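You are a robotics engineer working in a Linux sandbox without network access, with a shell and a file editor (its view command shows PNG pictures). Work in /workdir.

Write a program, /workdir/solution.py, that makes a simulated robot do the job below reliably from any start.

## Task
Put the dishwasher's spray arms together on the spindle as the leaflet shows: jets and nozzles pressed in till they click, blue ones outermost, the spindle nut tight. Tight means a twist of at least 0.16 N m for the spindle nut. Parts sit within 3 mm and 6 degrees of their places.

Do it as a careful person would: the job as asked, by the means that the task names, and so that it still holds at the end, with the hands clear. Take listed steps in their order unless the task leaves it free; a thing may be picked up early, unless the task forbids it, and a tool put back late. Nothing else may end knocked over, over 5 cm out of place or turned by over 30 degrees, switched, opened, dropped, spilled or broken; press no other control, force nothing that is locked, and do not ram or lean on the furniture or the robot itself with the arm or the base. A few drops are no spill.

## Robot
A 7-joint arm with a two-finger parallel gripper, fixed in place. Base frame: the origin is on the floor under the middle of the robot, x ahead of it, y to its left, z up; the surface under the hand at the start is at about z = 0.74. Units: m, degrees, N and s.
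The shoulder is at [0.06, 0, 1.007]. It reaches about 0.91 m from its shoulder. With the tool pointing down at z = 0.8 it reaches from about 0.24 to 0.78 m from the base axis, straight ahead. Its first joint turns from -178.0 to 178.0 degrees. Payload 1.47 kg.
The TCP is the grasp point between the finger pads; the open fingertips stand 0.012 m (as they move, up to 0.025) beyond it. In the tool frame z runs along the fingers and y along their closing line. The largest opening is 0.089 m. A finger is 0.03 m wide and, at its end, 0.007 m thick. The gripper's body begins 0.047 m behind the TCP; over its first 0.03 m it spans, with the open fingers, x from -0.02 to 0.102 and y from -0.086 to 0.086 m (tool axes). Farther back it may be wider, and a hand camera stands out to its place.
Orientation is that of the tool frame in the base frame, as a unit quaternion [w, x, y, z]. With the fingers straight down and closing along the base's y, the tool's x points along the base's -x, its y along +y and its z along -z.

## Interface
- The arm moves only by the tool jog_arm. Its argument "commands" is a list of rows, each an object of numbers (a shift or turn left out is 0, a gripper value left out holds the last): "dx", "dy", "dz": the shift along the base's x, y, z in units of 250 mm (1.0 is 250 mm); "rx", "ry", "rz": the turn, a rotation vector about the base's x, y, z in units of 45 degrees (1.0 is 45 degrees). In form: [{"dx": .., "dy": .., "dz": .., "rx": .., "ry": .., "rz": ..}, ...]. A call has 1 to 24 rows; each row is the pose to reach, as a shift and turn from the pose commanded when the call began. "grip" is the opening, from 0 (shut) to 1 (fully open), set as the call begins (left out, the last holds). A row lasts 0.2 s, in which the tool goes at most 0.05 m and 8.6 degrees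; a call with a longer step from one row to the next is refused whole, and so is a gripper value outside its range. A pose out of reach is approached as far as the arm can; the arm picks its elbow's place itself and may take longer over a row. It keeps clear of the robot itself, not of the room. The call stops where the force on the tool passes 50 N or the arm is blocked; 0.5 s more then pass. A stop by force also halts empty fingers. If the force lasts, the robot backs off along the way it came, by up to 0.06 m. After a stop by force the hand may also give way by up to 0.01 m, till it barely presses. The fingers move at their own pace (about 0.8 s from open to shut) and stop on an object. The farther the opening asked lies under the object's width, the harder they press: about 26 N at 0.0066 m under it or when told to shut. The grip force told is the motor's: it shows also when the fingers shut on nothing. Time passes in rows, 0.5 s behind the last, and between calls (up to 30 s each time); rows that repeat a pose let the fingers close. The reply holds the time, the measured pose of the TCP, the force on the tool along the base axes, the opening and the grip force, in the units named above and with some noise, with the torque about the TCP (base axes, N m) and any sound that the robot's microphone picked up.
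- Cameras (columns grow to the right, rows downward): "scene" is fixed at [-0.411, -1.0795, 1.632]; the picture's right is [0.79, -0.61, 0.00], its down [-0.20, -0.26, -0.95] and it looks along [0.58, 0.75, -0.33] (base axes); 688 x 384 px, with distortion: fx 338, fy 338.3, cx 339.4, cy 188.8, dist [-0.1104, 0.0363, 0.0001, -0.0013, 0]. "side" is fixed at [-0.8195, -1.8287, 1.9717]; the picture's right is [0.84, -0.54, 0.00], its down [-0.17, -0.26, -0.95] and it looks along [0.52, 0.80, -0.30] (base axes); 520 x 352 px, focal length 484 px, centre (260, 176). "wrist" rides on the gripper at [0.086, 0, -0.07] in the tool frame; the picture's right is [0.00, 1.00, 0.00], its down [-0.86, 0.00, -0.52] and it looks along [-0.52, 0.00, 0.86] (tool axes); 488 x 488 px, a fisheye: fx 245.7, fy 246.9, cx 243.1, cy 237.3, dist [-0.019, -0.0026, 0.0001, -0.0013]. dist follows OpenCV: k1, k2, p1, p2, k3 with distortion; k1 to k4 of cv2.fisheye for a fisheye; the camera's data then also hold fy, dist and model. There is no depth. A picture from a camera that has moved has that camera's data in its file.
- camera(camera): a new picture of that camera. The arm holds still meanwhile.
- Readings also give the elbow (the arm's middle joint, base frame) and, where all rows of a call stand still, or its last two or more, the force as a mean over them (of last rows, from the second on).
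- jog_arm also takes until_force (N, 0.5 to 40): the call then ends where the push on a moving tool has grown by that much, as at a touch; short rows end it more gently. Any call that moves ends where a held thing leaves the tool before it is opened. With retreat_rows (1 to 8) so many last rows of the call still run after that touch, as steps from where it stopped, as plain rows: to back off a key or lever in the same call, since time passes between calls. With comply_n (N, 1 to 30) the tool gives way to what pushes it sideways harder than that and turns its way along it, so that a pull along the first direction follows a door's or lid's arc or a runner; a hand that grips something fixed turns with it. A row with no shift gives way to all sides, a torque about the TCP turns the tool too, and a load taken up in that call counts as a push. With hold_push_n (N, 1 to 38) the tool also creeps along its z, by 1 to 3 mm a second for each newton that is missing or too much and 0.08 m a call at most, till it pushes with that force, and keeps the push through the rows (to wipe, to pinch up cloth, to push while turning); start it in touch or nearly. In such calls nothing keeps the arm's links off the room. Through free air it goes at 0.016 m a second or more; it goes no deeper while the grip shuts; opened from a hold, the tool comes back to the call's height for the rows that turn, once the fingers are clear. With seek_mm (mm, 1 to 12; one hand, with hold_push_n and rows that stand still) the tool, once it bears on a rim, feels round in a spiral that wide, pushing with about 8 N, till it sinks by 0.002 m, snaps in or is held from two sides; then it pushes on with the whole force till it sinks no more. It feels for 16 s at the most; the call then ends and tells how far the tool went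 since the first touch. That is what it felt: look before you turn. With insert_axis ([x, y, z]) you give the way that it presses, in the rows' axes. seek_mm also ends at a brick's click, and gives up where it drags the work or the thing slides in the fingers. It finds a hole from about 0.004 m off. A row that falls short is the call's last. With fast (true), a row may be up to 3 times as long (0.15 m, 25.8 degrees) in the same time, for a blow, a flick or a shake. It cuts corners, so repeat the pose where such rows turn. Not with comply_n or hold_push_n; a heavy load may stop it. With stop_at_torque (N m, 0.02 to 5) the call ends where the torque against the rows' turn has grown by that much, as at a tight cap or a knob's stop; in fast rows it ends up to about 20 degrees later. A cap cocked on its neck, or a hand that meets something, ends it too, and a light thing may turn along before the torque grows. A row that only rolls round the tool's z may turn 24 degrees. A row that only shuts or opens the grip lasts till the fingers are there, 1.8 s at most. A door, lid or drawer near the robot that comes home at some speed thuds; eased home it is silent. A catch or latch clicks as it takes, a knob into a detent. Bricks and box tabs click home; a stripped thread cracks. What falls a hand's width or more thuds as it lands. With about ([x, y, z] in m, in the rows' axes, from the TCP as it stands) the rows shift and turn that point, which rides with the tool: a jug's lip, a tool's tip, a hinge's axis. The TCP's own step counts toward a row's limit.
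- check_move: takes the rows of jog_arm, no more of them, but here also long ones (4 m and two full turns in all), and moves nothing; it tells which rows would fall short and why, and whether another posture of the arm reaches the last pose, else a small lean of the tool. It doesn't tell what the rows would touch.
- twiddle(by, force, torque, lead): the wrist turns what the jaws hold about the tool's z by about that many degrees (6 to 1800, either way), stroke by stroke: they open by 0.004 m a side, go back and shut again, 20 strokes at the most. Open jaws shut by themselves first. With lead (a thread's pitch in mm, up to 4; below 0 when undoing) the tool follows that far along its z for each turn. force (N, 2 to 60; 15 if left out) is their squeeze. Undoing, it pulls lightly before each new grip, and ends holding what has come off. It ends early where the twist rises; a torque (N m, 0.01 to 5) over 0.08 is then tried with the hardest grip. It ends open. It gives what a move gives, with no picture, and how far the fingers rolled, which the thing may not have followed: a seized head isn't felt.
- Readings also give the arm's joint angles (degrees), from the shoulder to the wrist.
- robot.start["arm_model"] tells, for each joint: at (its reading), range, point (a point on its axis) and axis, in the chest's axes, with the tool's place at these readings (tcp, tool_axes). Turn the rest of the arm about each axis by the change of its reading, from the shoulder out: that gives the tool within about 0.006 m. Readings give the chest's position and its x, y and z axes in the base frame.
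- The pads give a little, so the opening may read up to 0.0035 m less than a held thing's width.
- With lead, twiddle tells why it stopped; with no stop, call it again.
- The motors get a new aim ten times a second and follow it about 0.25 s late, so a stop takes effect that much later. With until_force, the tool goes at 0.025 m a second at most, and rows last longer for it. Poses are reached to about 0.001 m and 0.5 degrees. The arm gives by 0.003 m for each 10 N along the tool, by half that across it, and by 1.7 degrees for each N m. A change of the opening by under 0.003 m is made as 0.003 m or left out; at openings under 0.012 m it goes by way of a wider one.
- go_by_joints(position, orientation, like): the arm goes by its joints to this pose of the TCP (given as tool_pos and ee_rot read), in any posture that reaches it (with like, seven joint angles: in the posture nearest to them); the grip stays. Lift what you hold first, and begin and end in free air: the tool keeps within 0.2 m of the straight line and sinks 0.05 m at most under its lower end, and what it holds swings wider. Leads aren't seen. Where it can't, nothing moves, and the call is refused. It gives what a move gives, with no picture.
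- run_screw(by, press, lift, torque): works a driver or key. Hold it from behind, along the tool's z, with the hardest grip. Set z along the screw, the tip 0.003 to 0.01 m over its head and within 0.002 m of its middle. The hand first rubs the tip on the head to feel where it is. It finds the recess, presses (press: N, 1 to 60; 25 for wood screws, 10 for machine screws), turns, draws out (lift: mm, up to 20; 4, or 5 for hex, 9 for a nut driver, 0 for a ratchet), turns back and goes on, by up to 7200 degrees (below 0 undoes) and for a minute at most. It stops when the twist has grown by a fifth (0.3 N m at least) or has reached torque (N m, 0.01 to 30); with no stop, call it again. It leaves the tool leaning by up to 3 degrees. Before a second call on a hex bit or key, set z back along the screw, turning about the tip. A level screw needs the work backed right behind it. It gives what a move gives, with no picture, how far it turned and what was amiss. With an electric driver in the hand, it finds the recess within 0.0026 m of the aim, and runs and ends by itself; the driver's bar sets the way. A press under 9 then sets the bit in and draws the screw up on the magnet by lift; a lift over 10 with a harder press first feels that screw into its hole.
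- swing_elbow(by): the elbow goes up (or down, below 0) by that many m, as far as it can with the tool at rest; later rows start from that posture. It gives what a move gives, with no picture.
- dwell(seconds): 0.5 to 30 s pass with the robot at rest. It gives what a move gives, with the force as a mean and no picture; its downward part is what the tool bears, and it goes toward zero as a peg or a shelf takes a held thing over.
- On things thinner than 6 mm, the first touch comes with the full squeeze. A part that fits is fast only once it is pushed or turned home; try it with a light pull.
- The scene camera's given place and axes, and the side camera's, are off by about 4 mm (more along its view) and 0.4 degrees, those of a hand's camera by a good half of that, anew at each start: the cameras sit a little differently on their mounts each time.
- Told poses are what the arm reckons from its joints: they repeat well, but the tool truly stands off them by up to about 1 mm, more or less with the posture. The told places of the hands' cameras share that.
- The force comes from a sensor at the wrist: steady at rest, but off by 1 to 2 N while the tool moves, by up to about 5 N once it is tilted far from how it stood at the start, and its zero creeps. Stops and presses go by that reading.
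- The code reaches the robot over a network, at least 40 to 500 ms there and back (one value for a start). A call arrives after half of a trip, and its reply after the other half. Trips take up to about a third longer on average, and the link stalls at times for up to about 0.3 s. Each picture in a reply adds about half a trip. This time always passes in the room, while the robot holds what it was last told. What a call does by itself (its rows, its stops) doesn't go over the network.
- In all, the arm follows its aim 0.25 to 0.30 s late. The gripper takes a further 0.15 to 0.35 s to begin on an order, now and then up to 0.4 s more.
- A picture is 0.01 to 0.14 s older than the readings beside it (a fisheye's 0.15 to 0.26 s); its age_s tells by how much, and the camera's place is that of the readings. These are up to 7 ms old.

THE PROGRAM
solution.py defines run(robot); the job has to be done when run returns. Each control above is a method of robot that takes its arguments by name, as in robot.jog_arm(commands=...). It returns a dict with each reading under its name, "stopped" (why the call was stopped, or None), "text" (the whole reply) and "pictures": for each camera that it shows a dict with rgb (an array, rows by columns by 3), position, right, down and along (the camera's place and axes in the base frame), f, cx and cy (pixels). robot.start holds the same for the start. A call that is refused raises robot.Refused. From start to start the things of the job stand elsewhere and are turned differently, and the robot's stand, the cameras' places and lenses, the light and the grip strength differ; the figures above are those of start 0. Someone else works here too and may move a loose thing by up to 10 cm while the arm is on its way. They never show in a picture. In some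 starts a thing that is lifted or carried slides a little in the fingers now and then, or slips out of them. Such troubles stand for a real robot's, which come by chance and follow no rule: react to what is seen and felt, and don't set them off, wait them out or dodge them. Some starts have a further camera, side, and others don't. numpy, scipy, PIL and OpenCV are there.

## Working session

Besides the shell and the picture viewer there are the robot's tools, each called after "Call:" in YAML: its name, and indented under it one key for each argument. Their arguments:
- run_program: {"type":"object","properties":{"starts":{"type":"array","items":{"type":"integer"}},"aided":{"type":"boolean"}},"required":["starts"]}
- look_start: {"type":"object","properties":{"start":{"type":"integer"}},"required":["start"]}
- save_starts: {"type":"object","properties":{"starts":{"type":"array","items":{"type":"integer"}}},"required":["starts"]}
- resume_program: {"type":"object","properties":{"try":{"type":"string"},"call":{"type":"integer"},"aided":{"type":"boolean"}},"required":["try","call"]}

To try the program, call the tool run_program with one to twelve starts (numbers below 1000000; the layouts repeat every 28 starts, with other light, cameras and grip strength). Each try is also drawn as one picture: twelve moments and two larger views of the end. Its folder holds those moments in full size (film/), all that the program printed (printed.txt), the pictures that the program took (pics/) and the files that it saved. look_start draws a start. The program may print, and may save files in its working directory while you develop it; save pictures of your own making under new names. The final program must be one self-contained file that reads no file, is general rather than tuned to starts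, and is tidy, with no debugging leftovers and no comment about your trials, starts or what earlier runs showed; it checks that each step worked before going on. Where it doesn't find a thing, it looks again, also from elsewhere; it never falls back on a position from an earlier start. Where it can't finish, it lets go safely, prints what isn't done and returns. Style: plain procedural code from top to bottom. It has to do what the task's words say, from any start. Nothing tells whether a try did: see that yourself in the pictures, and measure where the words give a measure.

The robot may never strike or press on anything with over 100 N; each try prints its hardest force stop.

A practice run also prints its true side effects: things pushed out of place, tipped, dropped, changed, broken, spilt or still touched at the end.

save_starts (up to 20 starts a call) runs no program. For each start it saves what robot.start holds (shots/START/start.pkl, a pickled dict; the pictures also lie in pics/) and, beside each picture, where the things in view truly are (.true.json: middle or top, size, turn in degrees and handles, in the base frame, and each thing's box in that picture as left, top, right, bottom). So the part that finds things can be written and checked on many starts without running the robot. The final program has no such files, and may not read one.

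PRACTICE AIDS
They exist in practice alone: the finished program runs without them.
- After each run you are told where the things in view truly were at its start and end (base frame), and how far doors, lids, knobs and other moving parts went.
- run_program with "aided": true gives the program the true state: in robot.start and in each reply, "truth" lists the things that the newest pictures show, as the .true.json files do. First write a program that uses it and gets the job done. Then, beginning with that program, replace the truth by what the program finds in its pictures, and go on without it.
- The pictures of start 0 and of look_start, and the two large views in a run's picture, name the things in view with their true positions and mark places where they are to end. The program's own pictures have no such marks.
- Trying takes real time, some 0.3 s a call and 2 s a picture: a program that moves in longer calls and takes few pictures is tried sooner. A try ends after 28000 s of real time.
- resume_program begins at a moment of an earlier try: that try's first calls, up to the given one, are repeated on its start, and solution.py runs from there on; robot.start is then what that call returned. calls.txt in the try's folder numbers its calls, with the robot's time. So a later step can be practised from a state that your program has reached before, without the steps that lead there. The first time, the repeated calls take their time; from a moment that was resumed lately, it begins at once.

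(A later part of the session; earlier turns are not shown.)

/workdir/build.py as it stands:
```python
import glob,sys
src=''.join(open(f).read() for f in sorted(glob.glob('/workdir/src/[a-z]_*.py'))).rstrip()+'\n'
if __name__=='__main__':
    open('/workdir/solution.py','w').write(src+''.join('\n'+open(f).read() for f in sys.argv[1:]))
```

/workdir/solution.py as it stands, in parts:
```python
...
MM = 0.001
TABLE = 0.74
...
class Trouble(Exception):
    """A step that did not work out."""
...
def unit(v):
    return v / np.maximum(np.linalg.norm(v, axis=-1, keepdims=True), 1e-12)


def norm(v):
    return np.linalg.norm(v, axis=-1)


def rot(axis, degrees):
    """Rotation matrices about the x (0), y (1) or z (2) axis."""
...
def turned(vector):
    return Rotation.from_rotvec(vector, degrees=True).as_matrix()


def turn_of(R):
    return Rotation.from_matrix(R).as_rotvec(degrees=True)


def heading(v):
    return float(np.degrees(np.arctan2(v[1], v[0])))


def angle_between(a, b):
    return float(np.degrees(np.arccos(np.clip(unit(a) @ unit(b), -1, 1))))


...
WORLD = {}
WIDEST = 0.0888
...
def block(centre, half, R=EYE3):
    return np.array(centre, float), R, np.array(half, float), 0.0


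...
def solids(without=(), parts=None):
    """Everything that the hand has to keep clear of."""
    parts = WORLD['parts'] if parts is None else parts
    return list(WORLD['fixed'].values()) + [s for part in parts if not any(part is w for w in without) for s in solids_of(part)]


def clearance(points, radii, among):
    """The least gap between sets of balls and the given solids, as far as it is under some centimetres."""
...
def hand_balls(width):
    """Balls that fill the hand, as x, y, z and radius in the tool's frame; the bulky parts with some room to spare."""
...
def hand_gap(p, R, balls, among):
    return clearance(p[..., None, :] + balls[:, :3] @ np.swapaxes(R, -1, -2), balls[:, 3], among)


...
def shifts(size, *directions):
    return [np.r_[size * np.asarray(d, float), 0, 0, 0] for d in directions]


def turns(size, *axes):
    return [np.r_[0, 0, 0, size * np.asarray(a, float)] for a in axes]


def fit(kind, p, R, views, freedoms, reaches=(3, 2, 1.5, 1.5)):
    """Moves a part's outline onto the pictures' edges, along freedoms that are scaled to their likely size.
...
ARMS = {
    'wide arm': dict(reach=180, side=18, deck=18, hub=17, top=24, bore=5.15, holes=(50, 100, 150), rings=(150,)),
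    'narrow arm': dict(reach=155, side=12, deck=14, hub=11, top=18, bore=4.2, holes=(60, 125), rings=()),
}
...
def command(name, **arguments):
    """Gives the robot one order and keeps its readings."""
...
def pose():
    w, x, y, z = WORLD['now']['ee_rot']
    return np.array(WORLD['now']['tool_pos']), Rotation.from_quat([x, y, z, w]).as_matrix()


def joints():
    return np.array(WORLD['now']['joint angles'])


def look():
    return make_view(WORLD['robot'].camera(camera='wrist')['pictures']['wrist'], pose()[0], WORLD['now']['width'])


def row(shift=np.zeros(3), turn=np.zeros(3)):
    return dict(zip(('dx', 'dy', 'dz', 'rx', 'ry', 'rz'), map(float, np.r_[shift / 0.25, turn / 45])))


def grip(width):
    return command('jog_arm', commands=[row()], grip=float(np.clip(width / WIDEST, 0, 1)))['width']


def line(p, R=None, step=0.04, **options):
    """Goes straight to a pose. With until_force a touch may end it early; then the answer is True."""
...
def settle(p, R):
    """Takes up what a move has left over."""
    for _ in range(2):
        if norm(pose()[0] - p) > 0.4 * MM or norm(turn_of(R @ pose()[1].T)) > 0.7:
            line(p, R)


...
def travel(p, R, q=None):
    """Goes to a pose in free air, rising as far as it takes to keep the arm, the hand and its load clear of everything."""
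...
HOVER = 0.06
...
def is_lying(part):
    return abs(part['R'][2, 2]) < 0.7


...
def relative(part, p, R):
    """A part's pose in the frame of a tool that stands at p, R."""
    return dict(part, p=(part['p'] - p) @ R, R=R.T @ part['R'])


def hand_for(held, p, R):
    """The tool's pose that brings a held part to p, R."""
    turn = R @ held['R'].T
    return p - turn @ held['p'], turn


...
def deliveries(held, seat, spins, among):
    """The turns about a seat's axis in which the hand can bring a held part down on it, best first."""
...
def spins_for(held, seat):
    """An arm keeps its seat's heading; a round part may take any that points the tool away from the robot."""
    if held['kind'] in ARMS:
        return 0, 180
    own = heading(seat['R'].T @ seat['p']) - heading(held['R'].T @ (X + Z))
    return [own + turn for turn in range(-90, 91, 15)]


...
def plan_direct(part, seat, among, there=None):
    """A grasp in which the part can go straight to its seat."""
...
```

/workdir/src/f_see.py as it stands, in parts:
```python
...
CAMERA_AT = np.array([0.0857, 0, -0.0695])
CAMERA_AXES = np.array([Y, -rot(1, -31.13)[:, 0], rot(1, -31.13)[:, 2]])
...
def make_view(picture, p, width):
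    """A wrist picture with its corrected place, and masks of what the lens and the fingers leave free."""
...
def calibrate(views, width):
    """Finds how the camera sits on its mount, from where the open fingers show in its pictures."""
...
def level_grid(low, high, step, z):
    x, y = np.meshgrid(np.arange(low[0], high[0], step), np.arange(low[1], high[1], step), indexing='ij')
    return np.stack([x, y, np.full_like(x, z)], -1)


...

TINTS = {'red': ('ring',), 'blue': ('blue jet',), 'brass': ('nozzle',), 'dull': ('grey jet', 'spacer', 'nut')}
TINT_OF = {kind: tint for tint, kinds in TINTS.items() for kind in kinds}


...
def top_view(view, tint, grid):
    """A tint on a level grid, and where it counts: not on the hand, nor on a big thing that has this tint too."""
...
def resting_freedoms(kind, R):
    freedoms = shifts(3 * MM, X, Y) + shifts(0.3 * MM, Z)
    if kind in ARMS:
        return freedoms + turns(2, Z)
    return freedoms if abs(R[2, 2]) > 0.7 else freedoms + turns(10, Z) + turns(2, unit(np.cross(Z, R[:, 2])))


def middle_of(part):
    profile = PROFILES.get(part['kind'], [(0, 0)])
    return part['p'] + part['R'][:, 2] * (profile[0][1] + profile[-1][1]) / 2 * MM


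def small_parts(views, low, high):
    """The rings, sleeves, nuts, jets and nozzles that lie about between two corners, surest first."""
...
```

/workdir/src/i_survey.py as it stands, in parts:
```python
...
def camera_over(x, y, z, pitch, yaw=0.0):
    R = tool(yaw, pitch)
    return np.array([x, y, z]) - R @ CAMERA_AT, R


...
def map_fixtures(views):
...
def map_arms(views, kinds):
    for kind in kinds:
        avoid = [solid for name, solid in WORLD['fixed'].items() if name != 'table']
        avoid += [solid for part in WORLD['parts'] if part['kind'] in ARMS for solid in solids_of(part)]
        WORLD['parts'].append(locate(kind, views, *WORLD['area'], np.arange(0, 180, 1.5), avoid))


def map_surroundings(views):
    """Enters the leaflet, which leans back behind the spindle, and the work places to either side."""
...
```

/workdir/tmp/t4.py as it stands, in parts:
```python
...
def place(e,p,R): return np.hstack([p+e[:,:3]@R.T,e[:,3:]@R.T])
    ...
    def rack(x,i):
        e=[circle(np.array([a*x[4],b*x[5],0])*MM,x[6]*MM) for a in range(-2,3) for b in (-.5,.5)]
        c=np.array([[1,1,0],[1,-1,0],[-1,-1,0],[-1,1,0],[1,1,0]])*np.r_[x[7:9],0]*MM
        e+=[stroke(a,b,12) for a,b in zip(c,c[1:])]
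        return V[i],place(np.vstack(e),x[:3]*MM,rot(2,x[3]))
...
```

```bash
cd /workdir/src && cat >> i_survey.py <<'E'

def scan():
    """Pictures of the whole work place, from two rows of places above it."""
    x, y, _ = WORLD['spindle']
    grip(WIDEST)
    views = []
    for ahead, pitch, order in ((0.03, 15, 1), (-0.17, 18, -1)):
        for aside in (-0.3, -0.08, 0.14, 0.34)[::order]:
            p, R = camera_over(x + ahead, np.clip(y + aside, -0.42, 0.42), 1.03, pitch)
            (line if views else travel)(p, R)
            views.append(look())
    return views


def first_look():
    """Calibrates the camera from high above the table, and finds the spindle and the rack."""
    WORLD['fixed']['unseen'] = block((0.75, 0, TABLE), (0.5, 1.5, 0.15))
    grip(WIDEST)
    pictures = []
    for y in (0.15, -0.15):
        p, R = camera_over(0.6, y, 1.12, 15)
        (line if pictures else travel)(p, R)
        pictures.append((WORLD['robot'].camera(camera='wrist')['pictures']['wrist'], pose()[0], WORLD['now']['width']))
    calibrate([make_view(*picture) for picture in pictures], WORLD['now']['width'])
    map_fixtures([make_view(*picture) for picture in pictures])
    del WORLD['fixed']['unseen']


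def survey():
    """Finds all the parts that are not yet in place."""
    views = scan()
    WORLD['parts'] = mounted = [part for part in WORLD['parts'] if part.get('mounted')]
    if not mounted:
        map_fixtures(views)
    map_arms(views, [kind for kind in ARMS if not mounted_part(kind)])
    if 'leaflet' not in WORLD['fixed']:
        map_surroundings(views)
    WORLD['parts'] += [part for part in small_parts(views, *WORLD['area']) if part['merit'] > 1]


def mounted_part(kind):
    return next((part for part in WORLD['parts'] if part['kind'] == kind and part.get('mounted')), None)


def forget(part):
    WORLD['parts'] = [other for other in WORLD['parts'] if other is not part]


def refresh(view, centre, reach):
    """Brings the small loose parts around a place up to date with a new picture."""
    fresh = [part for part in small_parts([view], centre - reach - 0.02, centre + reach + 0.02) if part['merit'] > 1.1]
    for part in list(WORLD['parts']):
        if part['kind'] in ARMS or part.get('mounted'):
            continue
        spot = middle_of(part)
        same = next((new for new in fresh if new['kind'] == part['kind'] and norm(middle_of(new) - spot) < 0.012), None)
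        flat, counts = top_view(view, TINT_OF[part['kind']], level_grid(spot - 0.012, spot + 0.012, MM, spot[2]))
        if same:
            fresh = [new for new in fresh if new is not same]
            if same['merit'] > part['merit'] - 0.15 or norm(spot - centre) < 0.012:
                part.update(same)
        elif norm((spot - centre)[:2]) < reach and counts.mean() > 0.6 and (flat * counts).mean() < 0.15:
            forget(part)
    WORLD['parts'] += [new for new in fresh if new['merit'] > 1.35 and clearance(middle_of(new)[None], 0, solids()) > 0]

E
cat > j_job.py <<'E'

# ---------------------------------------------------------------- handling parts

STACK = {'ring': 35, 'wide arm': 45, 'spacer': 69, 'narrow arm': 93, 'nut': 124}
ARM_HEADING = 90


def known(part):
    return any(part is other for other in WORLD['parts'])


def level_frame(part):
    """A frame on the part's middle that only turns about the vertical, as far as the part's shape shows that turn."""
    axis = part['R'][:, 0] if part['kind'] in ARMS else part['R'][:, 2] if is_lying(part) else X
    return np.r_[middle_of(part)[:2], 0], rot(2, heading(axis))


def follow(grasp, before, part):
    """The grasp, shifted and turned as the part has been found to be."""
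    (a, A), (b, B) = level_frame(before), level_frame(part)
    return dict(grasp, p=b + B @ A.T @ (grasp['p'] - a), R=B @ A.T @ grasp['R'])


def take(part, grasp):
    """Picks a part up. If it does not lie as was thought, that is noted and the answer is False."""
    if abs(WORLD['now']['width'] - grasp['open']) > 0.002:
        grip(grasp['open'])
    travel(grasp['p'] + HOVER * Z, grasp['R'], grasp['q'])
    before, above = dict(part), look()
    if part['kind'] in ARMS:
        part['p'], part['R'], support = fit(part['kind'], part['p'], part['R'], [above], resting_freedoms(part['kind'], part['R']), (6, 4, 3, 2, 1.5))
        if support < 0.5:
            forget(part)
    refresh(above, middle_of(part), 0.06)
    if not known(part) or norm(middle_of(part) - middle_of(before)) > 0.005 or angle_between(part['R'][:, 2], before['R'][:, 2]) > 15:
        return False
    grasp, others = follow(grasp, before, part), [s for s in solids([part]) if s is not WORLD['fixed']['table']]
    if hand_gap(grasp['p'] + np.linspace(0, HOVER, 7)[:, None] * Z, grasp['R'], hand_balls(grasp['open']), others).min() < -0.0003:
        return False
    line(grasp['p'] + 0.04 * Z, grasp['R'])
    touched = line(grasp['p'], grasp['R'], step=0.005, until_force=5)
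    before, (p, R) = dict(part), (part['p'], part['R'])
    beside = look()
    beside['clear'] = beside['open']
    freedoms = resting_freedoms(part['kind'], R) + shifts(MM, Z)
    support = fit(part['kind'], p, R, [beside], freedoms)[2]
    part['p'], part['R'], _ = fit(part['kind'], p, R, [above, beside], freedoms)
    note('beside', support, (part['p'] - p) / MM, angle_between(part['R'][:, 2], R[:, 2]))
    if support < 0.45 or norm((part['p'] - p)[:2]) > 0.003 or (touched and pose()[0][2] > grasp['p'][2] + 0.002):
        line(pose()[0] + HOVER * Z)
        refresh(look(), middle_of(part), 0.06)
        return False
    grasp = follow(grasp, before, part)
    if not touched:
        settle(grasp['p'], grasp['R'])
    width = grip(0)
    if not grasp['width'] - 0.004 < width < grasp['width'] + 0.003:
        grip(grasp['open'])
        line(pose()[0] + HOVER * Z)
        refresh(look(), middle_of(part), 0.06)
        return False
    forget(part)
    WORLD['held'] = held = relative(part, *pose())
    held['p'][1] -= middle_of(held)[1]
    line(pose()[0] + 0.03 * Z)
    return True


def measure_held(view):
    """Measures how the held part sits in the fingers, in case it has slid or turned."""
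    held, tries = WORLD['held'], []
    seen = dict(view, eye=WORLD['eye'], axes=WORLD['axes'], clear=view['open'])
    for dx, dz in ((0, 0), (3, 0), (-3, 0), (0, 3), (-6, 0), (0, 6)):
        loose = 3 if dx or dz else 1
        freedoms = shifts(loose * MM, X) + shifts(loose * 0.4 * MM, Z) + shifts(0.4 * MM, Y) + turns(3 * loose, Y) + turns(2, X, Z)
        p, R, support = fit(held['kind'], held['p'] + np.array([dx, 0, dz]) * MM, held['R'], [seen], freedoms)
        tries.append((support - 0.1 * (loose > 1), p, R))
        if support > 0.8:
            break
    support, p, R = max(tries, key=lambda t: t[0])
    note('held', held['kind'], support, len(tries), (p - held['p']) / MM, turn_of(R @ held['R'].T), 'at', p / MM, R[:, 2] * 100)
    held['p'], held['R'] = p, R
    return support


def seat_on_spindle(kind):
    return dict(p=WORLD['spindle'] + STACK[kind] * MM * Z, R=rot(2, ARM_HEADING), rise=(142 - STACK[kind]) * MM)


def seat_in_arm(arm, hole):
    return dict(p=arm['p'] + arm['R'] @ hole, R=arm['R'], rise=0.025)


def carry(seat):
    """Brings the held part over its seat; the answer is its turn there."""
    held = WORLD['held']
    ways = deliveries(held, seat, spins_for(held, seat), solids())
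    if not ways:
        raise Trouble(f"the {held['kind']} cannot be brought to its place in this grasp")
    _, R, q = min(ways, key=lambda way: way[0] + norm(way[2] - joints()) / 150)
    travel(*hand_for(held, seat['p'] + seat['rise'] * Z, R), q)
    return R


def held_pose():
    p, R = pose()
    return p + R @ WORLD['held']['p'], R @ WORLD['held']['R']


def aimed(p, axis):
    """The tool's pose that puts the held part at p with its axis along the given one, by the least turn."""
    R = held_pose()[1]
    return hand_for(WORLD['held'], p, turned(unit(np.cross(R[:, 2], axis)) * angle_between(R[:, 2], axis)) @ R)


def let_go(play=0.008):
    grip(WORLD['now']['width'] + play)
    WORLD['held'] = None


def thread_on(seat):
    """Lowers the held ring, arm or sleeve down the spindle to its seat."""
    kind = WORLD['held']['kind']
    carry(seat)
    measure_held(look())
    settle(*aimed(seat['p'] + seat['rise'] * Z, Z))
    line(*aimed(seat['p'] - 0.003 * Z, Z), step=0.005, until_force=7)
    note('seated', (held_pose()[0] - seat['p']) / MM)
    if held_pose()[0][2] > seat['p'][2] + 0.003:
        raise Trouble('stuck on the spindle')
    WORLD['parts'].append(dict(kind=kind, p=seat['p'], R=rot(2, heading(held_pose()[1][:, 0])), mounted=True, filled=[]))
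    let_go(0.012)


def measure_arm(arm, view):
    """Measures how a mounted arm has turned and tilted on the spindle."""
    seat = seat_on_spindle(arm['kind'])['p']
    level = rot(2, heading(arm['R'][:, 0]))
    freedoms = shifts(MM, X, Y, Z) + turns(3, Z) + turns(2, level[:, 1]) + turns(1, level[:, 0])
    tries = [fit(arm['kind'], seat, rot(2, turn) @ arm['R'], [view], freedoms, (5, 3, 2, 1.5, 1.5)) for turn in (0, 2, -2, 4, -4)]
    arm['p'], arm['R'], support = max(tries, key=lambda t: t[2])
    note('arm', support, (arm['p'] - seat) / MM, heading(arm['R'][:, 0]), arm['R'][2, :2] * 57.3)
    return support

E
python3 - <<'E'
s=open('f_see.py').read()
s=s.replace("""'dull': ('grey jet', 'spacer', 'nut')}
""","""'dull': ('grey jet', 'spacer', 'nut')}
TINT_OF = {kind: tint for tint, kinds in TINTS.items() for kind in kinds}
""")
open('f_see.py','w').write(s)
E
cd /workdir; cat > dev.py <<'E'
import pickle, builtins
np.set_printoptions(precision=2,suppress=True,linewidth=200)
_log=open('log.txt','w'); _n=[0,0]
def note(*a):
    _log.write('    '+' '.join('%.2f'%x if isinstance(x,float) else str(x) for x in a)+'\n'); _log.flush()
def print(*a,**k):
    builtins.print(*a,**k); note('PRINT',*a)
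_STD=('time_s','tool_pos','ee_rot','wrist_f','moment','width','grip_f','joint','elbow','chest','stopped','mean force')
class Spy:
    def __init__(s,robot): s.r=robot; s.Refused=robot.Refused; s.start=robot.start; s.truth=robot.start.get('truth',[])
    def __getattr__(s,name):
        def f(**kw):
            import sys
            fr=sys._getframe(1); who=[]
            while fr and len(who)<3:
                if fr.f_code.co_name not in('command','<listcomp>'): who.append(fr.f_code.co_name)
                fr=fr.f_back
            try: r=getattr(s.r,name)(**kw)
            except s.Refused as e: note('REFUSED',name,e); raise
            _n[0]+=1
            if name=='camera':
                _n[1]+=1; s.truth=r.get('truth',[]); W={k:v for k,v in WORLD.items() if k!='robot'}
                pickle.dump(dict(r,pose=WORLD['now'],world=W),open(f'p{_n[1]}.pkl','wb')); _log.write(f'{_n[0]} PIC p{_n[1]} {"<".join(who)}\n')
            else:
                extra=[l[:260] for l in r['text'].split('\n') if l and not l.startswith(_STD)]
                opt={k:v for k,v in kw.items() if k not in('commands','position','orientation','like')}
                _log.write(f"{_n[0]} {r['time_s']}s {'<'.join(who)} {opt or ''} {r['tool_pos']} F{r['wrist_force']} w{r['width']} {(r['stopped'] or '')[:70]} {extra or ''}"+(f" q{np.round(r['joint angles'])}" if name=='go_by_joints' else '')+'\n')
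            _log.flush(); return r
        return f
def show(*names):
    for t in WORLD['robot'].truth:
        if any(n in t['name'] for n in names) and t['centre'][2]>0.77 and 'leaf' not in t['name']: note('T',t['name'],t['centre'],t['yaw'],t['tilt'],t['foot_top_z'])
def fresh(robot):
    robot=Spy(robot)
    WORLD.update(robot=robot,now=robot.start,eye=CAMERA_AT,axes=CAMERA_AXES,fixed={'table':block((0.65,0,0.64),(0.42,1.5,0.1))},parts=[],held=None)
E
cat > p.py <<'E'
def run(robot):
    fresh(robot); first_look(); survey()
    for p in WORLD['parts']: note(p['kind'],middle_of(p)/MM,p['support'])
    for kind in ('ring','wide arm'):
        for _ in range(4):
            c=[p for p in WORLD['parts'] if p['kind']==kind]
            if not c: survey(); continue
            part=c[0]; seat=seat_on_spindle(kind); g=plan_direct(part,seat,solids([part]))
            if take(part,g): break
        thread_on(seat); line(pose()[0]+0.05*Z); look(); show('ring','wide')
    arm=mounted_part('wide arm'); hole=np.array([-100,0,18])*MM
    for _ in range(4):
        seat=seat_in_arm(arm,hole)
        c=[(plan_direct(p,seat,solids([p])),p) for p in WORLD['parts'] if p['kind']=='grey jet']
        g,part=min([x for x in c if x[0]],key=lambda x:x[0]['total'])
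        if take(part,g): break
    carry(seat); v=look(); measure_held(v); measure_arm(arm,v); show('jet','wide')
    seat=seat_in_arm(arm,hole); line(*aimed(seat['p']+0.014*Z,Z)); settle(*aimed(seat['p']+0.014*Z,Z))
    v=look(); measure_held(v); measure_arm(arm,v); show('jet','wide'); seat=seat_in_arm(arm,hole); note('off',(held_pose()[0]-seat['p'])/MM)
    for i in range(8):
        r=command('jog_arm',commands=[row(np.r_[seat['p'][:2],seat['p'][2]+0.009-0.003*i]-held_pose()[0])]*4); note('off',(held_pose()[0]-seat['p'])/MM); look(); show('jet','wide')
        if r['wrist_force'][2]>28: break
    let_go(); line(pose()[0]+0.04*Z); look(); show('jet','wide')
E
python3 build.py dev.py p.py; python3 -c "import ast;ast.parse(open('solution.py').read())"
```

```text
(no output)
```

Call:
run_program:
  starts: [9]
  aided: true

```text
start 9: the program crashed; ended at 95 s after 57 calls; force stops 0; side effects: sa wash is still touched; picture: runs/015_start9/film.png
truly, at the start (base frame, m): bearing ring middle [0.615, -0.245, 0.745], turned -171.0 degrees; wide wash arm middle [0.52, -0.249, 0.752], turned -94.0 degrees; spacer sleeve middle [0.577, -0.482, 0.752], turned 136.0 degrees; narrow rinse arm middle [0.728, -0.167, 0.749], turned -111.0 degrees; blue drive jet middle [0.769, 0.059, 0.749], turned 64.0 degrees; grey wash jet middle [0.414, 0.109, 0.749], turned 29.0 degrees; grey wash jet middle [0.81, 0.136, 0.749], turned -40.0 degrees; grey wash jet middle [0.409, 0.038, 0.749], turned 51.0 degrees; grey wash jet middle [0.594, -0.016, 0.749], turned -99.0 degrees; blue drive jet middle [0.662, 0.317, 0.749], turned -141.0 degrees; brass rinse nozzle middle [0.692, 0.257, 0.747], turned 175.0 degrees; brass rinse nozzle middle [0.576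, 0.058, 0.747], turned 16.0 degrees; spindle nut middle [0.66, -0.405, 0.749], turned 13.0 degrees; red knob middle [0.55, 0.385, 0.754], turned -90.0 degrees; lock collar middle [0.55, 0.465, 0.749], turned -90.0 degrees; portion ring middle [0.64, 0.385, 0.746], turned -90.0 degrees
truly, at the end (base frame, m): bearing ring middle [0.651, -0.105, 0.78], turned -149.0 degrees; wide wash arm middle [0.65, -0.105, 0.8], turned -90.0 degrees; spacer sleeve middle [0.577, -0.482, 0.752], turned 136.0 degrees; narrow rinse arm middle [0.728, -0.167, 0.749], turned -111.0 degrees; blue drive jet middle [0.769, 0.059, 0.749], turned 64.0 degrees; grey wash jet middle [0.409, 0.038, 0.749], turned 51.0 degrees; grey wash jet middle [0.594, -0.016, 0.749], turned -99.0 degrees; brass rinse nozzle middle [0.576, 0.058, 0.747], turned 16.0 degrees; spindle nut middle [0.66, -0.405, 0.749], turned 13.0 degrees; spray arm leaflet middle [0.914, -0.105, 0.873], turned -90.0 degrees
Traceback (most recent call last):
  File "solution.py", line 1144, in run
    thread_on(seat); line(pose()[0]+0.05*Z); look(); show('ring','wide')
    ~~~~~~~~~^^^^^^
  File "solution.py", line 1084, in thread_on
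    raise Trouble('stuck on the spindle')
<run_path>.Trouble: stuck on the spindle
```

```bash
cd /workdir; cat $(ls -d runs/* | tail -1)/log.txt | cut -c1-230
```

```text
1 0.9s grip<first_look<run {'grip': 1.0} [0.3702, 0.2458, 1.0717] F[0.0, -0.1, -0.2] w0.0888  
2 5.0s by_joints<travel<first_look  [0.5353, 0.1501, 1.0307] F[0.0, 0.5, -0.1] w0.0888   q[ 14.  -7.   6. 118.  -5.  55.  21.]
3 PIC p1 first_look<run<<module>
4 8.0s line<first_look<run  [0.535, -0.1506, 1.0305] F[-0.3, 0.0, 0.2] w0.0888  
5 PIC p2 first_look<run<<module>
6 9.7s grip<scan<survey {'grip': 1.0} [0.5349, -0.1501, 1.0305] F[-0.1, -0.1, 0.3] w0.0888  
7 11.6s by_joints<travel<scan  [0.6155, -0.405, 0.9406] F[0.1, 0.0, 0.0] w0.0888   q[-31.  36. -11.  74.  19.  59. -48.]
8 PIC p3 look<scan<survey
9 14.2s line<scan<survey  [0.6153, -0.1829, 0.9412] F[0.2, 0.2, -0.1] w0.0888  
10 PIC p4 look<scan<survey
11 17.0s line<scan<survey  [0.6149, 0.0357, 0.9405] F[0.2, 0.1, 0.3] w0.0888  
12 PIC p5 look<scan<survey
13 19.6s line<scan<survey  [0.616, 0.2359, 0.9402] F[-0.1, 0.5, 0.2] w0.0888  
14 PIC p6 look<scan<survey
15 22.1s line<scan<survey  [0.4193, 0.235, 0.9371] F[0.2, 0.5, 0.0] w0.0888  
16 PIC p7 look<scan<survey
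17 24.5s line<scan<survey  [0.4205, 0.036, 0.9382] F[0.2, 0.5, 0.3] w0.0888  
18 PIC p8 look<scan<survey
19 27.1s line<scan<survey  [0.4205, -0.1845, 0.9371] F[0.2, 0.4, 0.4] w0.0888  
20 PIC p9 look<scan<survey
21 29.9s line<scan<survey  [0.4202, -0.4039, 0.9375] F[0.4, 0.0, 0.3] w0.0888  
22 PIC p10 look<scan<survey
    wide arm [ 519.98 -248.36  739.75] 0.91
    narrow arm [ 728.12 -166.51  739.56] 0.92
    blue jet [768.51  59.57 748.88] 0.99
    blue jet [662.46 316.85 748.76] 0.97
    spacer [ 577.64 -481.95  751.61] 0.97
    nozzle [575.57  58.6  747.4 ] 0.93
    ring [ 615.35 -244.19  744.73] 0.97
    nozzle [660.52  21.44 747.47] 0.92
    grey jet [594.04 -15.09 748.89] 0.98
    grey jet [414.37 109.74 749.27] 0.96
    grey jet [409.17  38.77 749.22] 0.95
    nozzle [692.42 256.99 747.28] 0.89
    nozzle [861.73 153.51 747.55] 0.91
    nut [ 661.37 -404.27  748.92] 0.84
    grey jet [809.5  136.58 748.98] 0.98
23 40.2s grip<take<run {'grip': 0.5630630630630631} [0.4201, -0.4037, 0.9374] F[0.2, 0.0, 0.3] w0.05  
24 43.2s by_joints<travel<take  [0.6114, -0.2465, 0.8291] F[-0.1, 0.0, 0.3] w0.05   q[ -25.   29.   -8.  109.   64.   42. -111.]
25 PIC p11 look<take<run
26 45.0s line<take<run  [0.6098, -0.2476, 0.8089] F[0.1, 0.1, 0.2] w0.05  
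27 47.6s line<take<run {'until_force': 5} [0.6115, -0.2468, 0.7704] F[0.4, 0.1, -0.1] w0.05  
28 PIC p12 look<take<run
    beside 0.79 [-0.06 -0.18  0.22] 0.00
29 49.2s line<settle<take  [0.61, -0.2474, 0.7693] F[0.2, 0.2, -0.3] w0.05  
30 50.4s line<settle<take  [0.6108, -0.2472, 0.7693] F[0.0, 0.2, 0.2] w0.05  
31 51.8s grip<take<run {'grip': 0.0} [0.6108, -0.2471, 0.7695] F[0.0, 0.3, 0.3] w0.0356  
32 53.0s line<take<run  [0.6113, -0.2473, 0.7995] F[0.6, 0.0, 0.0] w0.0356  
33 54.9s line<travel<carry  [0.6106, -0.2465, 0.9396] F[0.3, 0.1, 0.0] w0.0356  
34 56.3s by_joints<travel<carry  [0.6477, -0.1067, 0.9396] F[0.5, 0.4, -0.2] w0.0356   q[ -12.   19.  -11.  105.   51.   56. -102.]
35 57.6s line<travel<carry  [0.6462, -0.1103, 0.9112] F[0.3, 0.1, -0.2] w0.0356  
36 PIC p13 look<thread_on<run
    held ring 0.71 6 [-0.14 -0.28  0.33] [0.23 0.89 0.18] at [-14.47  -0.27  26.18] [ 60.67   0.38 -79.49]
37 59.3s line<settle<thread_on  [0.6471, -0.1081, 0.9121] F[0.1, 0.3, -0.1] w0.0352  
38 60.5s line<settle<thread_on  [0.6472, -0.1081, 0.911] F[0.1, 0.3, 0.1] w0.0352  
39 65.9s line<thread_on<run {'until_force': 7} [0.6473, -0.1085, 0.8045] F[-0.5, 0.9, 3.5] w0.0352  
    seated [ 0.19 -0.24 -0.08]
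40 67.5s grip<let_go<thread_on {'grip': 0.5315315315315315} [0.6472, -0.1088, 0.8021] F[0.2, 0.3, -0.1] w0.0476  
41 68.8s line<run<<module>  [0.6474, -0.109, 0.852] F[0.2, 0.4, -0.1] w0.0476  
42 PIC p14 look<run<<module>
    T bearing ring [0.651, -0.105, 0.78] -149.00 0 [0.775, 0.785]
43 72.3s grip<take<run {'grip': 0.5630630630630631} [0.647, -0.1089, 0.8524] F[0.2, 0.0, 0.0] w0.0504  
44 74.0s by_joints<travel<take  [0.5187, -0.2624, 0.8277] F[0.2, 0.2, 0.1] w0.0504   q[ -22.   26.  -13.  107.   19.   56. -132.]
45 PIC p15 look<take<run
46 75.7s line<take<run  [0.5185, -0.2613, 0.8076] F[-0.1, 0.3, 0.0] w0.0504  
47 78.5s line<take<run {'until_force': 5} [0.5178, -0.262, 0.767] F[-0.1, 0.1, -0.1] w0.0504  
48 PIC p16 look<take<run
    beside 0.86 [ 0.19  0.03 -0.2 ] 0.00
49 80.2s line<settle<take  [0.5178, -0.2621, 0.7682] F[0.2, 0.2, 0.1] w0.0504  
50 81.3s line<settle<take  [0.5185, -0.2624, 0.767] F[0.2, 0.0, 0.1] w0.0504  
51 83.4s grip<take<run {'grip': 0.0} [0.518, -0.2622, 0.7674] F[-0.1, 0.0, 0.3] w0.036  
52 84.6s line<take<run  [0.5182, -0.2613, 0.7974] F[0.3, -0.1, -2.6] w0.036  
53 86.5s line<travel<carry  [0.518, -0.2623, 0.9401] F[0.2, 0.1, -2.4] w0.036  
54 87.8s by_joints<travel<carry  [0.6497, -0.1185, 0.9397] F[0.6, -0.3, -2.1] w0.036   q[ -12.   30.   -5.   81.   15.   73. -111.]
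55 89.1s line<travel<carry  [0.6501, -0.1184, 0.9096] F[0.2, 0.2, -2.5] w0.036  
56 PIC p17 look<thread_on<run
    held wide arm 0.79 6 [-0.09  0.02 -0.08] [-0.42  0.24 -0.07] at [ 7.57  0.02 29.81] [ 20.42  -0.71 -97.89]
57 94.7s line<thread_on<run {'until_force': 7} [0.65, -0.118, 0.8158] F[-0.2, -0.2, -2.0] w0.036 stopped in row 21: the force on the tool changed by as much as was ask 
    seated [-0.03  0.18  3.12]
```

```bash
cd /workdir && ls && wc -l src/*.py && cat build.py dev.py p.py
```

```text
build.py
dev.py
exp.py
kin.py
lib0.py
mot.py
p.py
pics
runs
shots
solution.py
src
start0
t_cal.py
tmp
vis0.py
   68 src/a_head.py
   69 src/b_arm.py
   86 src/c_world.py
  112 src/d_fit.py
   44 src/e_shapes.py
  209 src/f_see.py
  106 src/g_move.py
  145 src/h_plan.py
  115 src/i_survey.py
  144 src/j_job.py
 1098 total
import glob,sys
src=''.join(open(f).read() for f in sorted(glob.glob('/workdir/src/[a-z]_*.py'))).rstrip()+'\n'
if __name__=='__main__':
    open('/workdir/solution.py','w').write(src+''.join('\n'+open(f).read() for f in sys.argv[1:]))
import pickle, builtins
np.set_printoptions(precision=2,suppress=True,linewidth=200)
_log=open('log.txt','w'); _n=[0,0]
def note(*a):
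    _log.write('    '+' '.join('%.2f'%x if isinstance(x,float) else str(x) for x in a)+'\n'); _log.flush()
def print(*a,**k):
    builtins.print(*a,**k); note('PRINT',*a)
_STD=('time_s','tool_pos','ee_rot','wrist_f','moment','width','grip_f','joint','elbow','chest','stopped','mean force')
class Spy:
    def __init__(s,robot): s.r=robot; s.Refused=robot.Refused; s.start=robot.start; s.truth=robot.start.get('truth',[])
    def __getattr__(s,name):
        def f(**kw):
            import sys
            fr=sys._getframe(1); who=[]
            while fr and len(who)<3:
                if fr.f_code.co_name not in('command','<listcomp>'): who.append(fr.f_code.co_name)
                fr=fr.f_back
            try: r=getattr(s.r,name)(**kw)
            except s.Refused as e: note('REFUSED',name,e); raise
            _n[0]+=1
            if name=='camera':
                _n[1]+=1; s.truth=r.get('truth',[]); W={k:v for k,v in WORLD.items() if k!='robot'}
                pickle.dump(dict(r,pose=WORLD['now'],world=W),open(f'p{_n[1]}.pkl','wb')); _log.write(f'{_n[0]} PIC p{_n[1]} {"<".join(who)}\n')
            else:
                extra=[l[:260] for l in r['text'].split('\n') if l and not l.startswith(_STD)]
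                opt={k:v for k,v in kw.items() if k not in('commands','position','orientation','like')}
                _log.write(f"{_n[0]} {r['time_s']}s {'<'.join(who)} {opt or ''} {r['tool_pos']} F{r['wrist_force']} w{r['width']} {(r['stopped'] or '')[:70]} {extra or ''}"+(f" q{np.round(r['joint angles'])}" if name=='go_by_joints' else '')+'\n')
            _log.flush(); return r
        return f
def show(*names):
    for t in WORLD['robot'].truth:
        if any(n in t['name'] for n in names) and t['centre'][2]>0.77 and 'leaf' not in t['name']: note('T',t['name'],t['centre'],t['yaw'],t['tilt'],t['foot_top_z'])
def fresh(robot):
    robot=Spy(robot)
    WORLD.update(robot=robot,now=robot.start,eye=CAMERA_AT,axes=CAMERA_AXES,fixed={'table':block((0.65,0,0.64),(0.42,1.5,0.1))},parts=[],held=None)
def run(robot):
    fresh(robot); first_look(); survey()
    for p in WORLD['parts']: note(p['kind'],middle_of(p)/MM,p['support'])
    for kind in ('ring','wide arm'):
        for _ in range(4):
            c=[p for p in WORLD['parts'] if p['kind']==kind]
            if not c: survey(); continue
            part=c[0]; seat=seat_on_spindle(kind); g=plan_direct(part,seat,solids([part]))
            if take(part,g): break
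        thread_on(seat); line(pose()[0]+0.05*Z); look(); show('ring','wide')
    arm=mounted_part('wide arm'); hole=np.array([-100,0,18])*MM
    for _ in range(4):
        seat=seat_in_arm(arm,hole)
        c=[(plan_direct(p,seat,solids([p])),p) for p in WORLD['parts'] if p['kind']=='grey jet']
        g,part=min([x for x in c if x[0]],key=lambda x:x[0]['total'])
        if take(part,g): break
    carry(seat); v=look(); measure_held(v); measure_arm(arm,v); show('jet','wide')
    seat=seat_in_arm(arm,hole); line(*aimed(seat['p']+0.014*Z,Z)); settle(*aimed(seat['p']+0.014*Z,Z))
    v=look(); measure_held(v); measure_arm(arm,v); show('jet','wide'); seat=seat_in_arm(arm,hole); note('off',(held_pose()[0]-seat['p'])/MM)
    for i in range(8):
        r=command('jog_arm',commands=[row(np.r_[seat['p'][:2],seat['p'][2]+0.009-0.003*i]-held_pose()[0])]*4); note('off',(held_pose()[0]-seat['p'])/MM); look(); show('jet','wide')
        if r['wrist_force'][2]>28: break
    let_go(); line(pose()[0]+0.04*Z); look(); show('jet','wide')
```

```bash
cd /workdir && cat src/a_head.py src/b_arm.py src/c_world.py
```

```text
"""Assembles the dishwasher's spray arms on their spindle, guided by the wrist camera and the wrist's force."""
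import itertools

import cv2
import numpy as np
from scipy import ndimage
from scipy.spatial.transform import Rotation

MM = 0.001
TABLE = 0.74
EYE3 = np.eye(3)
X, Y, Z = EYE3


class Trouble(Exception):
    """A step that did not work out."""


# ---------------------------------------------------------------- geometry

def unit(v):
    return v / np.maximum(np.linalg.norm(v, axis=-1, keepdims=True), 1e-12)


def norm(v):
    return np.linalg.norm(v, axis=-1)


def rot(axis, degrees):
    """Rotation matrices about the x (0), y (1) or z (2) axis."""
    angle = np.radians(np.asarray(degrees, float))
    i, j = (axis + 1) % 3, (axis + 2) % 3
    R = np.zeros(angle.shape + (3, 3))
    R[..., axis, axis] = 1
    R[..., i, i] = R[..., j, j] = np.cos(angle)
    R[..., j, i], R[..., i, j] = np.sin(angle), -np.sin(angle)
    return R


def turned(vector):
    return Rotation.from_rotvec(vector, degrees=True).as_matrix()


def turn_of(R):
    return Rotation.from_matrix(R).as_rotvec(degrees=True)


def heading(v):
    return float(np.degrees(np.arctan2(v[1], v[0])))


def angle_between(a, b):
    return float(np.degrees(np.arccos(np.clip(unit(a) @ unit(b), -1, 1))))


def wrapped(degrees):
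    return (degrees + 180) % 360 - 180


def tool(yaw, pitch=0.0, roll=0.0):
    """The tool pointing down with its camera toward yaw; pitch leans the fingers that way too."""
    return rot(2, yaw) @ rot(0, roll) @ rot(1, 180 - pitch) @ rot(2, 180)


def lying(yaw, tilt=0.0):
    """A jet on its side with its stem toward yaw, raised by tilt."""
    return rot(2, yaw) @ rot(1, -90 - tilt)


# ---------------------------------------------------------------- the arm's joints

SHOULDER = np.array([0.06, 0, 1.007])
UPPER_ARM, FOREARM, HAND = np.array([[0.0525, 0, 0.293], [-0.0775, 0, 0.3425], [-0.076, 0, 0.2468]])
LOWEST, HIGHEST = np.array([[-175, -116, -175, -3, -175, -95, -175], [175, 118, 175, 181, 175, 178, 175]])


def forward(q):
    """The TCP, the tool's axes and balls' centres along the forearm, for joint angles q."""
    upper = rot(2, q[..., 0]) @ rot(1, q[..., 1]) @ rot(2, q[..., 2])
    fore = upper @ rot(1, q[..., 3])
    hand = fore @ rot(2, q[..., 4]) @ rot(1, q[..., 5])
    elbow = SHOULDER + upper @ UPPER_ARM
    wrist = elbow + fore @ FOREARM
    back, across = -0.07 * fore[..., 2], 0.05 * hand[..., 1]
    links = [wrist, wrist + across, wrist - across, wrist + back, wrist + 2 * back, wrist + 3 * back, (wrist + 3 * back + elbow) / 2, elbow]
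    return wrist + hand @ HAND, hand @ rot(2, q[..., 6] + 180), np.stack(links, -2)


def postures(p, R):
    """All joint angles that reach a pose, with the last joint taken in small steps."""
    q7 = np.arange(-171.0, 172, 3)
    hand = R @ rot(2, -q7 - 180)
    span = p - hand @ HAND - SHOULDER
    a, b = norm(UPPER_ARM), norm(FOREARM)
    cosine = (norm(span) ** 2 - a * a - b * b) / (2 * a * b)
    q4 = np.degrees(np.arccos(np.clip(cosine, -1, 1)) + np.arctan2(UPPER_ARM[0], UPPER_ARM[2]) - np.arctan2(FOREARM[0], FOREARM[2]))
    bend = rot(1, q4)
    chord, n = unit(UPPER_ARM + bend @ FOREARM), unit(span)
    own = np.stack([chord, np.cross(Y, chord), np.broadcast_to(Y, chord.shape)], -1)
    fore = np.einsum('nij,ni->nj', own, bend[:, :, 2])
    along = np.sum(hand[:, :, 1] * n, 1)
    u = unit(hand[:, :, 1] - along[:, None] * n)
    k = -fore[:, 0] * along / (fore[:, 1] * np.sqrt(np.maximum(1 - along ** 2, 1e-12)) + 1e-15)
    found = []
    for side in (1, -1):
        m = k[:, None] * u + side * np.sqrt(np.maximum(1 - k * k, 0))[:, None] * np.cross(n, u)
        upper = np.stack([n, m, np.cross(n, m)], -1) @ own.transpose(0, 2, 1)
        rest = (upper @ bend).transpose(0, 2, 1) @ hand
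        for s in (1, -1):
            q = np.degrees([np.arctan2(s * upper[:, 1, 2], s * upper[:, 0, 2]), s * np.arccos(np.clip(upper[:, 2, 2], -1, 1)),
                            np.arctan2(s * upper[:, 2, 1], -s * upper[:, 2, 0]), np.radians(q4),
                            np.arctan2(-rest[:, 0, 1], rest[:, 1, 1]), np.arctan2(-rest[:, 2, 0], rest[:, 2, 2]), np.radians(q7)])
            found.append(q.T[(np.abs(cosine) < 1) & (np.abs(k) < 1)])
    q = np.concatenate(found)
    return q[np.all((q > LOWEST) & (q < HIGHEST), 1)]


def arm_gap(q, among):
    return clearance(forward(q)[2], np.array([50, 45, 45, 55, 55, 55, 60, 70]) * MM, among)


def best_posture(p, R, among, near=None, pull=1 / 150):
    """The posture for a pose that keeps best clear of joint limits, straight joints and the room, and its strain."""
    q = postures(p, R)
    if not len(q):
        return None, np.inf
    room = np.minimum(q - LOWEST, HIGHEST - q)
    room[:, 3] = np.minimum(q[:, 3] + 2, room[:, 3] + 15)
    strain = (np.sum((np.maximum(45 - room, 0) / 20) ** 2, 1) + (np.maximum(30 - np.abs(q[:, 5]), 0) / 12) ** 2
              + (np.maximum(50 - q[:, 3], 0) / 8) ** 2 + (q[:, 2] / 70) ** 2 + (q[:, 0] / 120) ** 2 + 1.5 * (q[:, 5] < 0))
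    detour = np.zeros(len(q)) if near is None else norm(q - near) * pull
    few = np.argsort(strain + detour)[:30]
    q, strain, detour = q[few], strain[few], detour[few]
    strain = strain + (np.maximum(0.035 - arm_gap(q, among), 0) / 0.007) ** 2
    best = (strain + detour).argmin()
    return q[best], float(strain[best])


# ---------------------------------------------------------------- what stands where

WORLD = {}
WIDEST = 0.0888


def tip_of(width):
    """How far the fingertips stand beyond the TCP at this opening."""
    return np.sqrt(0.055 ** 2 - (width / 2 - 0.009) ** 2) - 0.030


def corners(low, high):
    return np.array([[x, y, z] for x in (low[0], high[0]) for y in (low[1], high[1]) for z in (low[2], high[2])])


def block(centre, half, R=EYE3):
    return np.array(centre, float), R, np.array(half, float), 0.0


def drum(p, R, radius, bottom, top):
    return p + R[:, 2] * (top + bottom) / 2, R, np.array([0, 0, (top - bottom) / 2]), radius


def hull_of(solid, margin=0.0):
    centre, R, half, radius = solid
    half = half + margin
    if radius:
        return centre + np.vstack([circle(s * half[2] * Z, radius + margin, 16)[:, :3] for s in (1, -1)]) @ R.T
    return centre + corners(-half, half) @ R.T


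def solids_of(part):
    kind, p, R = part['kind'], part['p'], part['R']
    if kind in ARMS:
        arm = ARMS[kind]
        body = block(p + R[:, 2] * arm['deck'] * MM / 2, np.array([arm['reach'], arm['side'] + 0.5, arm['deck'] / 2]) * MM, R)
        heads = [drum(p + R @ hole, R, 0.009, 0, 0.014) for hole in part.get('filled', ())]
        return [body, drum(p, R, arm['hub'] * MM, 0, arm['top'] * MM)] + heads
    profile = PROFILES[kind]
    return [drum(p, R, max(r0, r1) * MM, h0 * MM, h1 * MM) for (r0, h0), (r1, h1) in zip(profile, profile[1:]) if h1 > h0]


def solids(without=(), parts=None):
    """Everything that the hand has to keep clear of."""
    parts = WORLD['parts'] if parts is None else parts
    return list(WORLD['fixed'].values()) + [s for part in parts if not any(part is w for w in without) for s in solids_of(part)]


def clearance(points, radii, among):
    """The least gap between sets of balls and the given solids, as far as it is under some centimetres."""
    least = np.full(points.shape[:-2], 0.05)
    low, high = points.reshape(-1, 3).min(0), points.reshape(-1, 3).max(0)
    for centre, R, half, radius in among:
        if np.any(np.maximum(low - centre, centre - high) - np.abs(R) @ half > radius + np.max(radii) + 0.05):
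            continue
        d = np.abs((points - centre) @ R) - half
        flat = np.hypot(np.maximum(d[..., 0], 0), np.maximum(d[..., 1], 0)) + np.minimum(np.maximum(d[..., 0], d[..., 1]), 0) - radius
        gap = np.hypot(np.maximum(flat, 0), np.maximum(d[..., 2], 0)) + np.minimum(np.maximum(flat, d[..., 2]), 0)
        least = np.minimum(least, (gap - radii).min(-1))
    return least


def hand_balls(width):
    """Balls that fill the hand, as x, y, z and radius in the tool's frame; the bulky parts with some room to spare."""
    tip, half, balls = tip_of(width) / MM, width / 2 / MM, []
    for s in (1, -1):
        balls += [(x, s * (half + 3.5), tip - z, 3.5) for x in np.linspace(-12.5, 12.5, 6) for z in (3.5, 8, 13, 19, 26, 33)]
        balls += [(x, s * (half + y), tip - z, r) for x in (-8, 0, 8) for y, z, r in ((6, 24, 7), (7, 34, 8), (11, 46, 11), (25, 61, 13))]
        balls += [(0, s * (half + 27), tip - 75, 18)]
    balls += [(0, y, -66, 25) for y in (-40, -20, 0, 20, 40)] + [(0, y, -93, 36) for y in (-25, 0, 25)]
    balls += [(0, 0, -125, 47), (0, 0, -160, 52), (0, 0, -200, 52), (0, 0, -245, 56), (90, 0, -78, 30), (60, 0, -105, 24)]
    return np.array(balls) * MM


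def part_balls(part):
    balls = []
    for centre, R, half, radius in solids_of(part):
        size = radius or half[1]
        balls += [np.r_[centre + x * R[:, 0], size] for x in np.linspace(-1, 1, int(half[0] / 0.008) + 1) * max(half[0] - size, 0)]
    return np.array(balls)


def hand_gap(p, R, balls, among):
    return clearance(p[..., None, :] + balls[:, :3] @ np.swapaxes(R, -1, -2), balls[:, 3], among)
```

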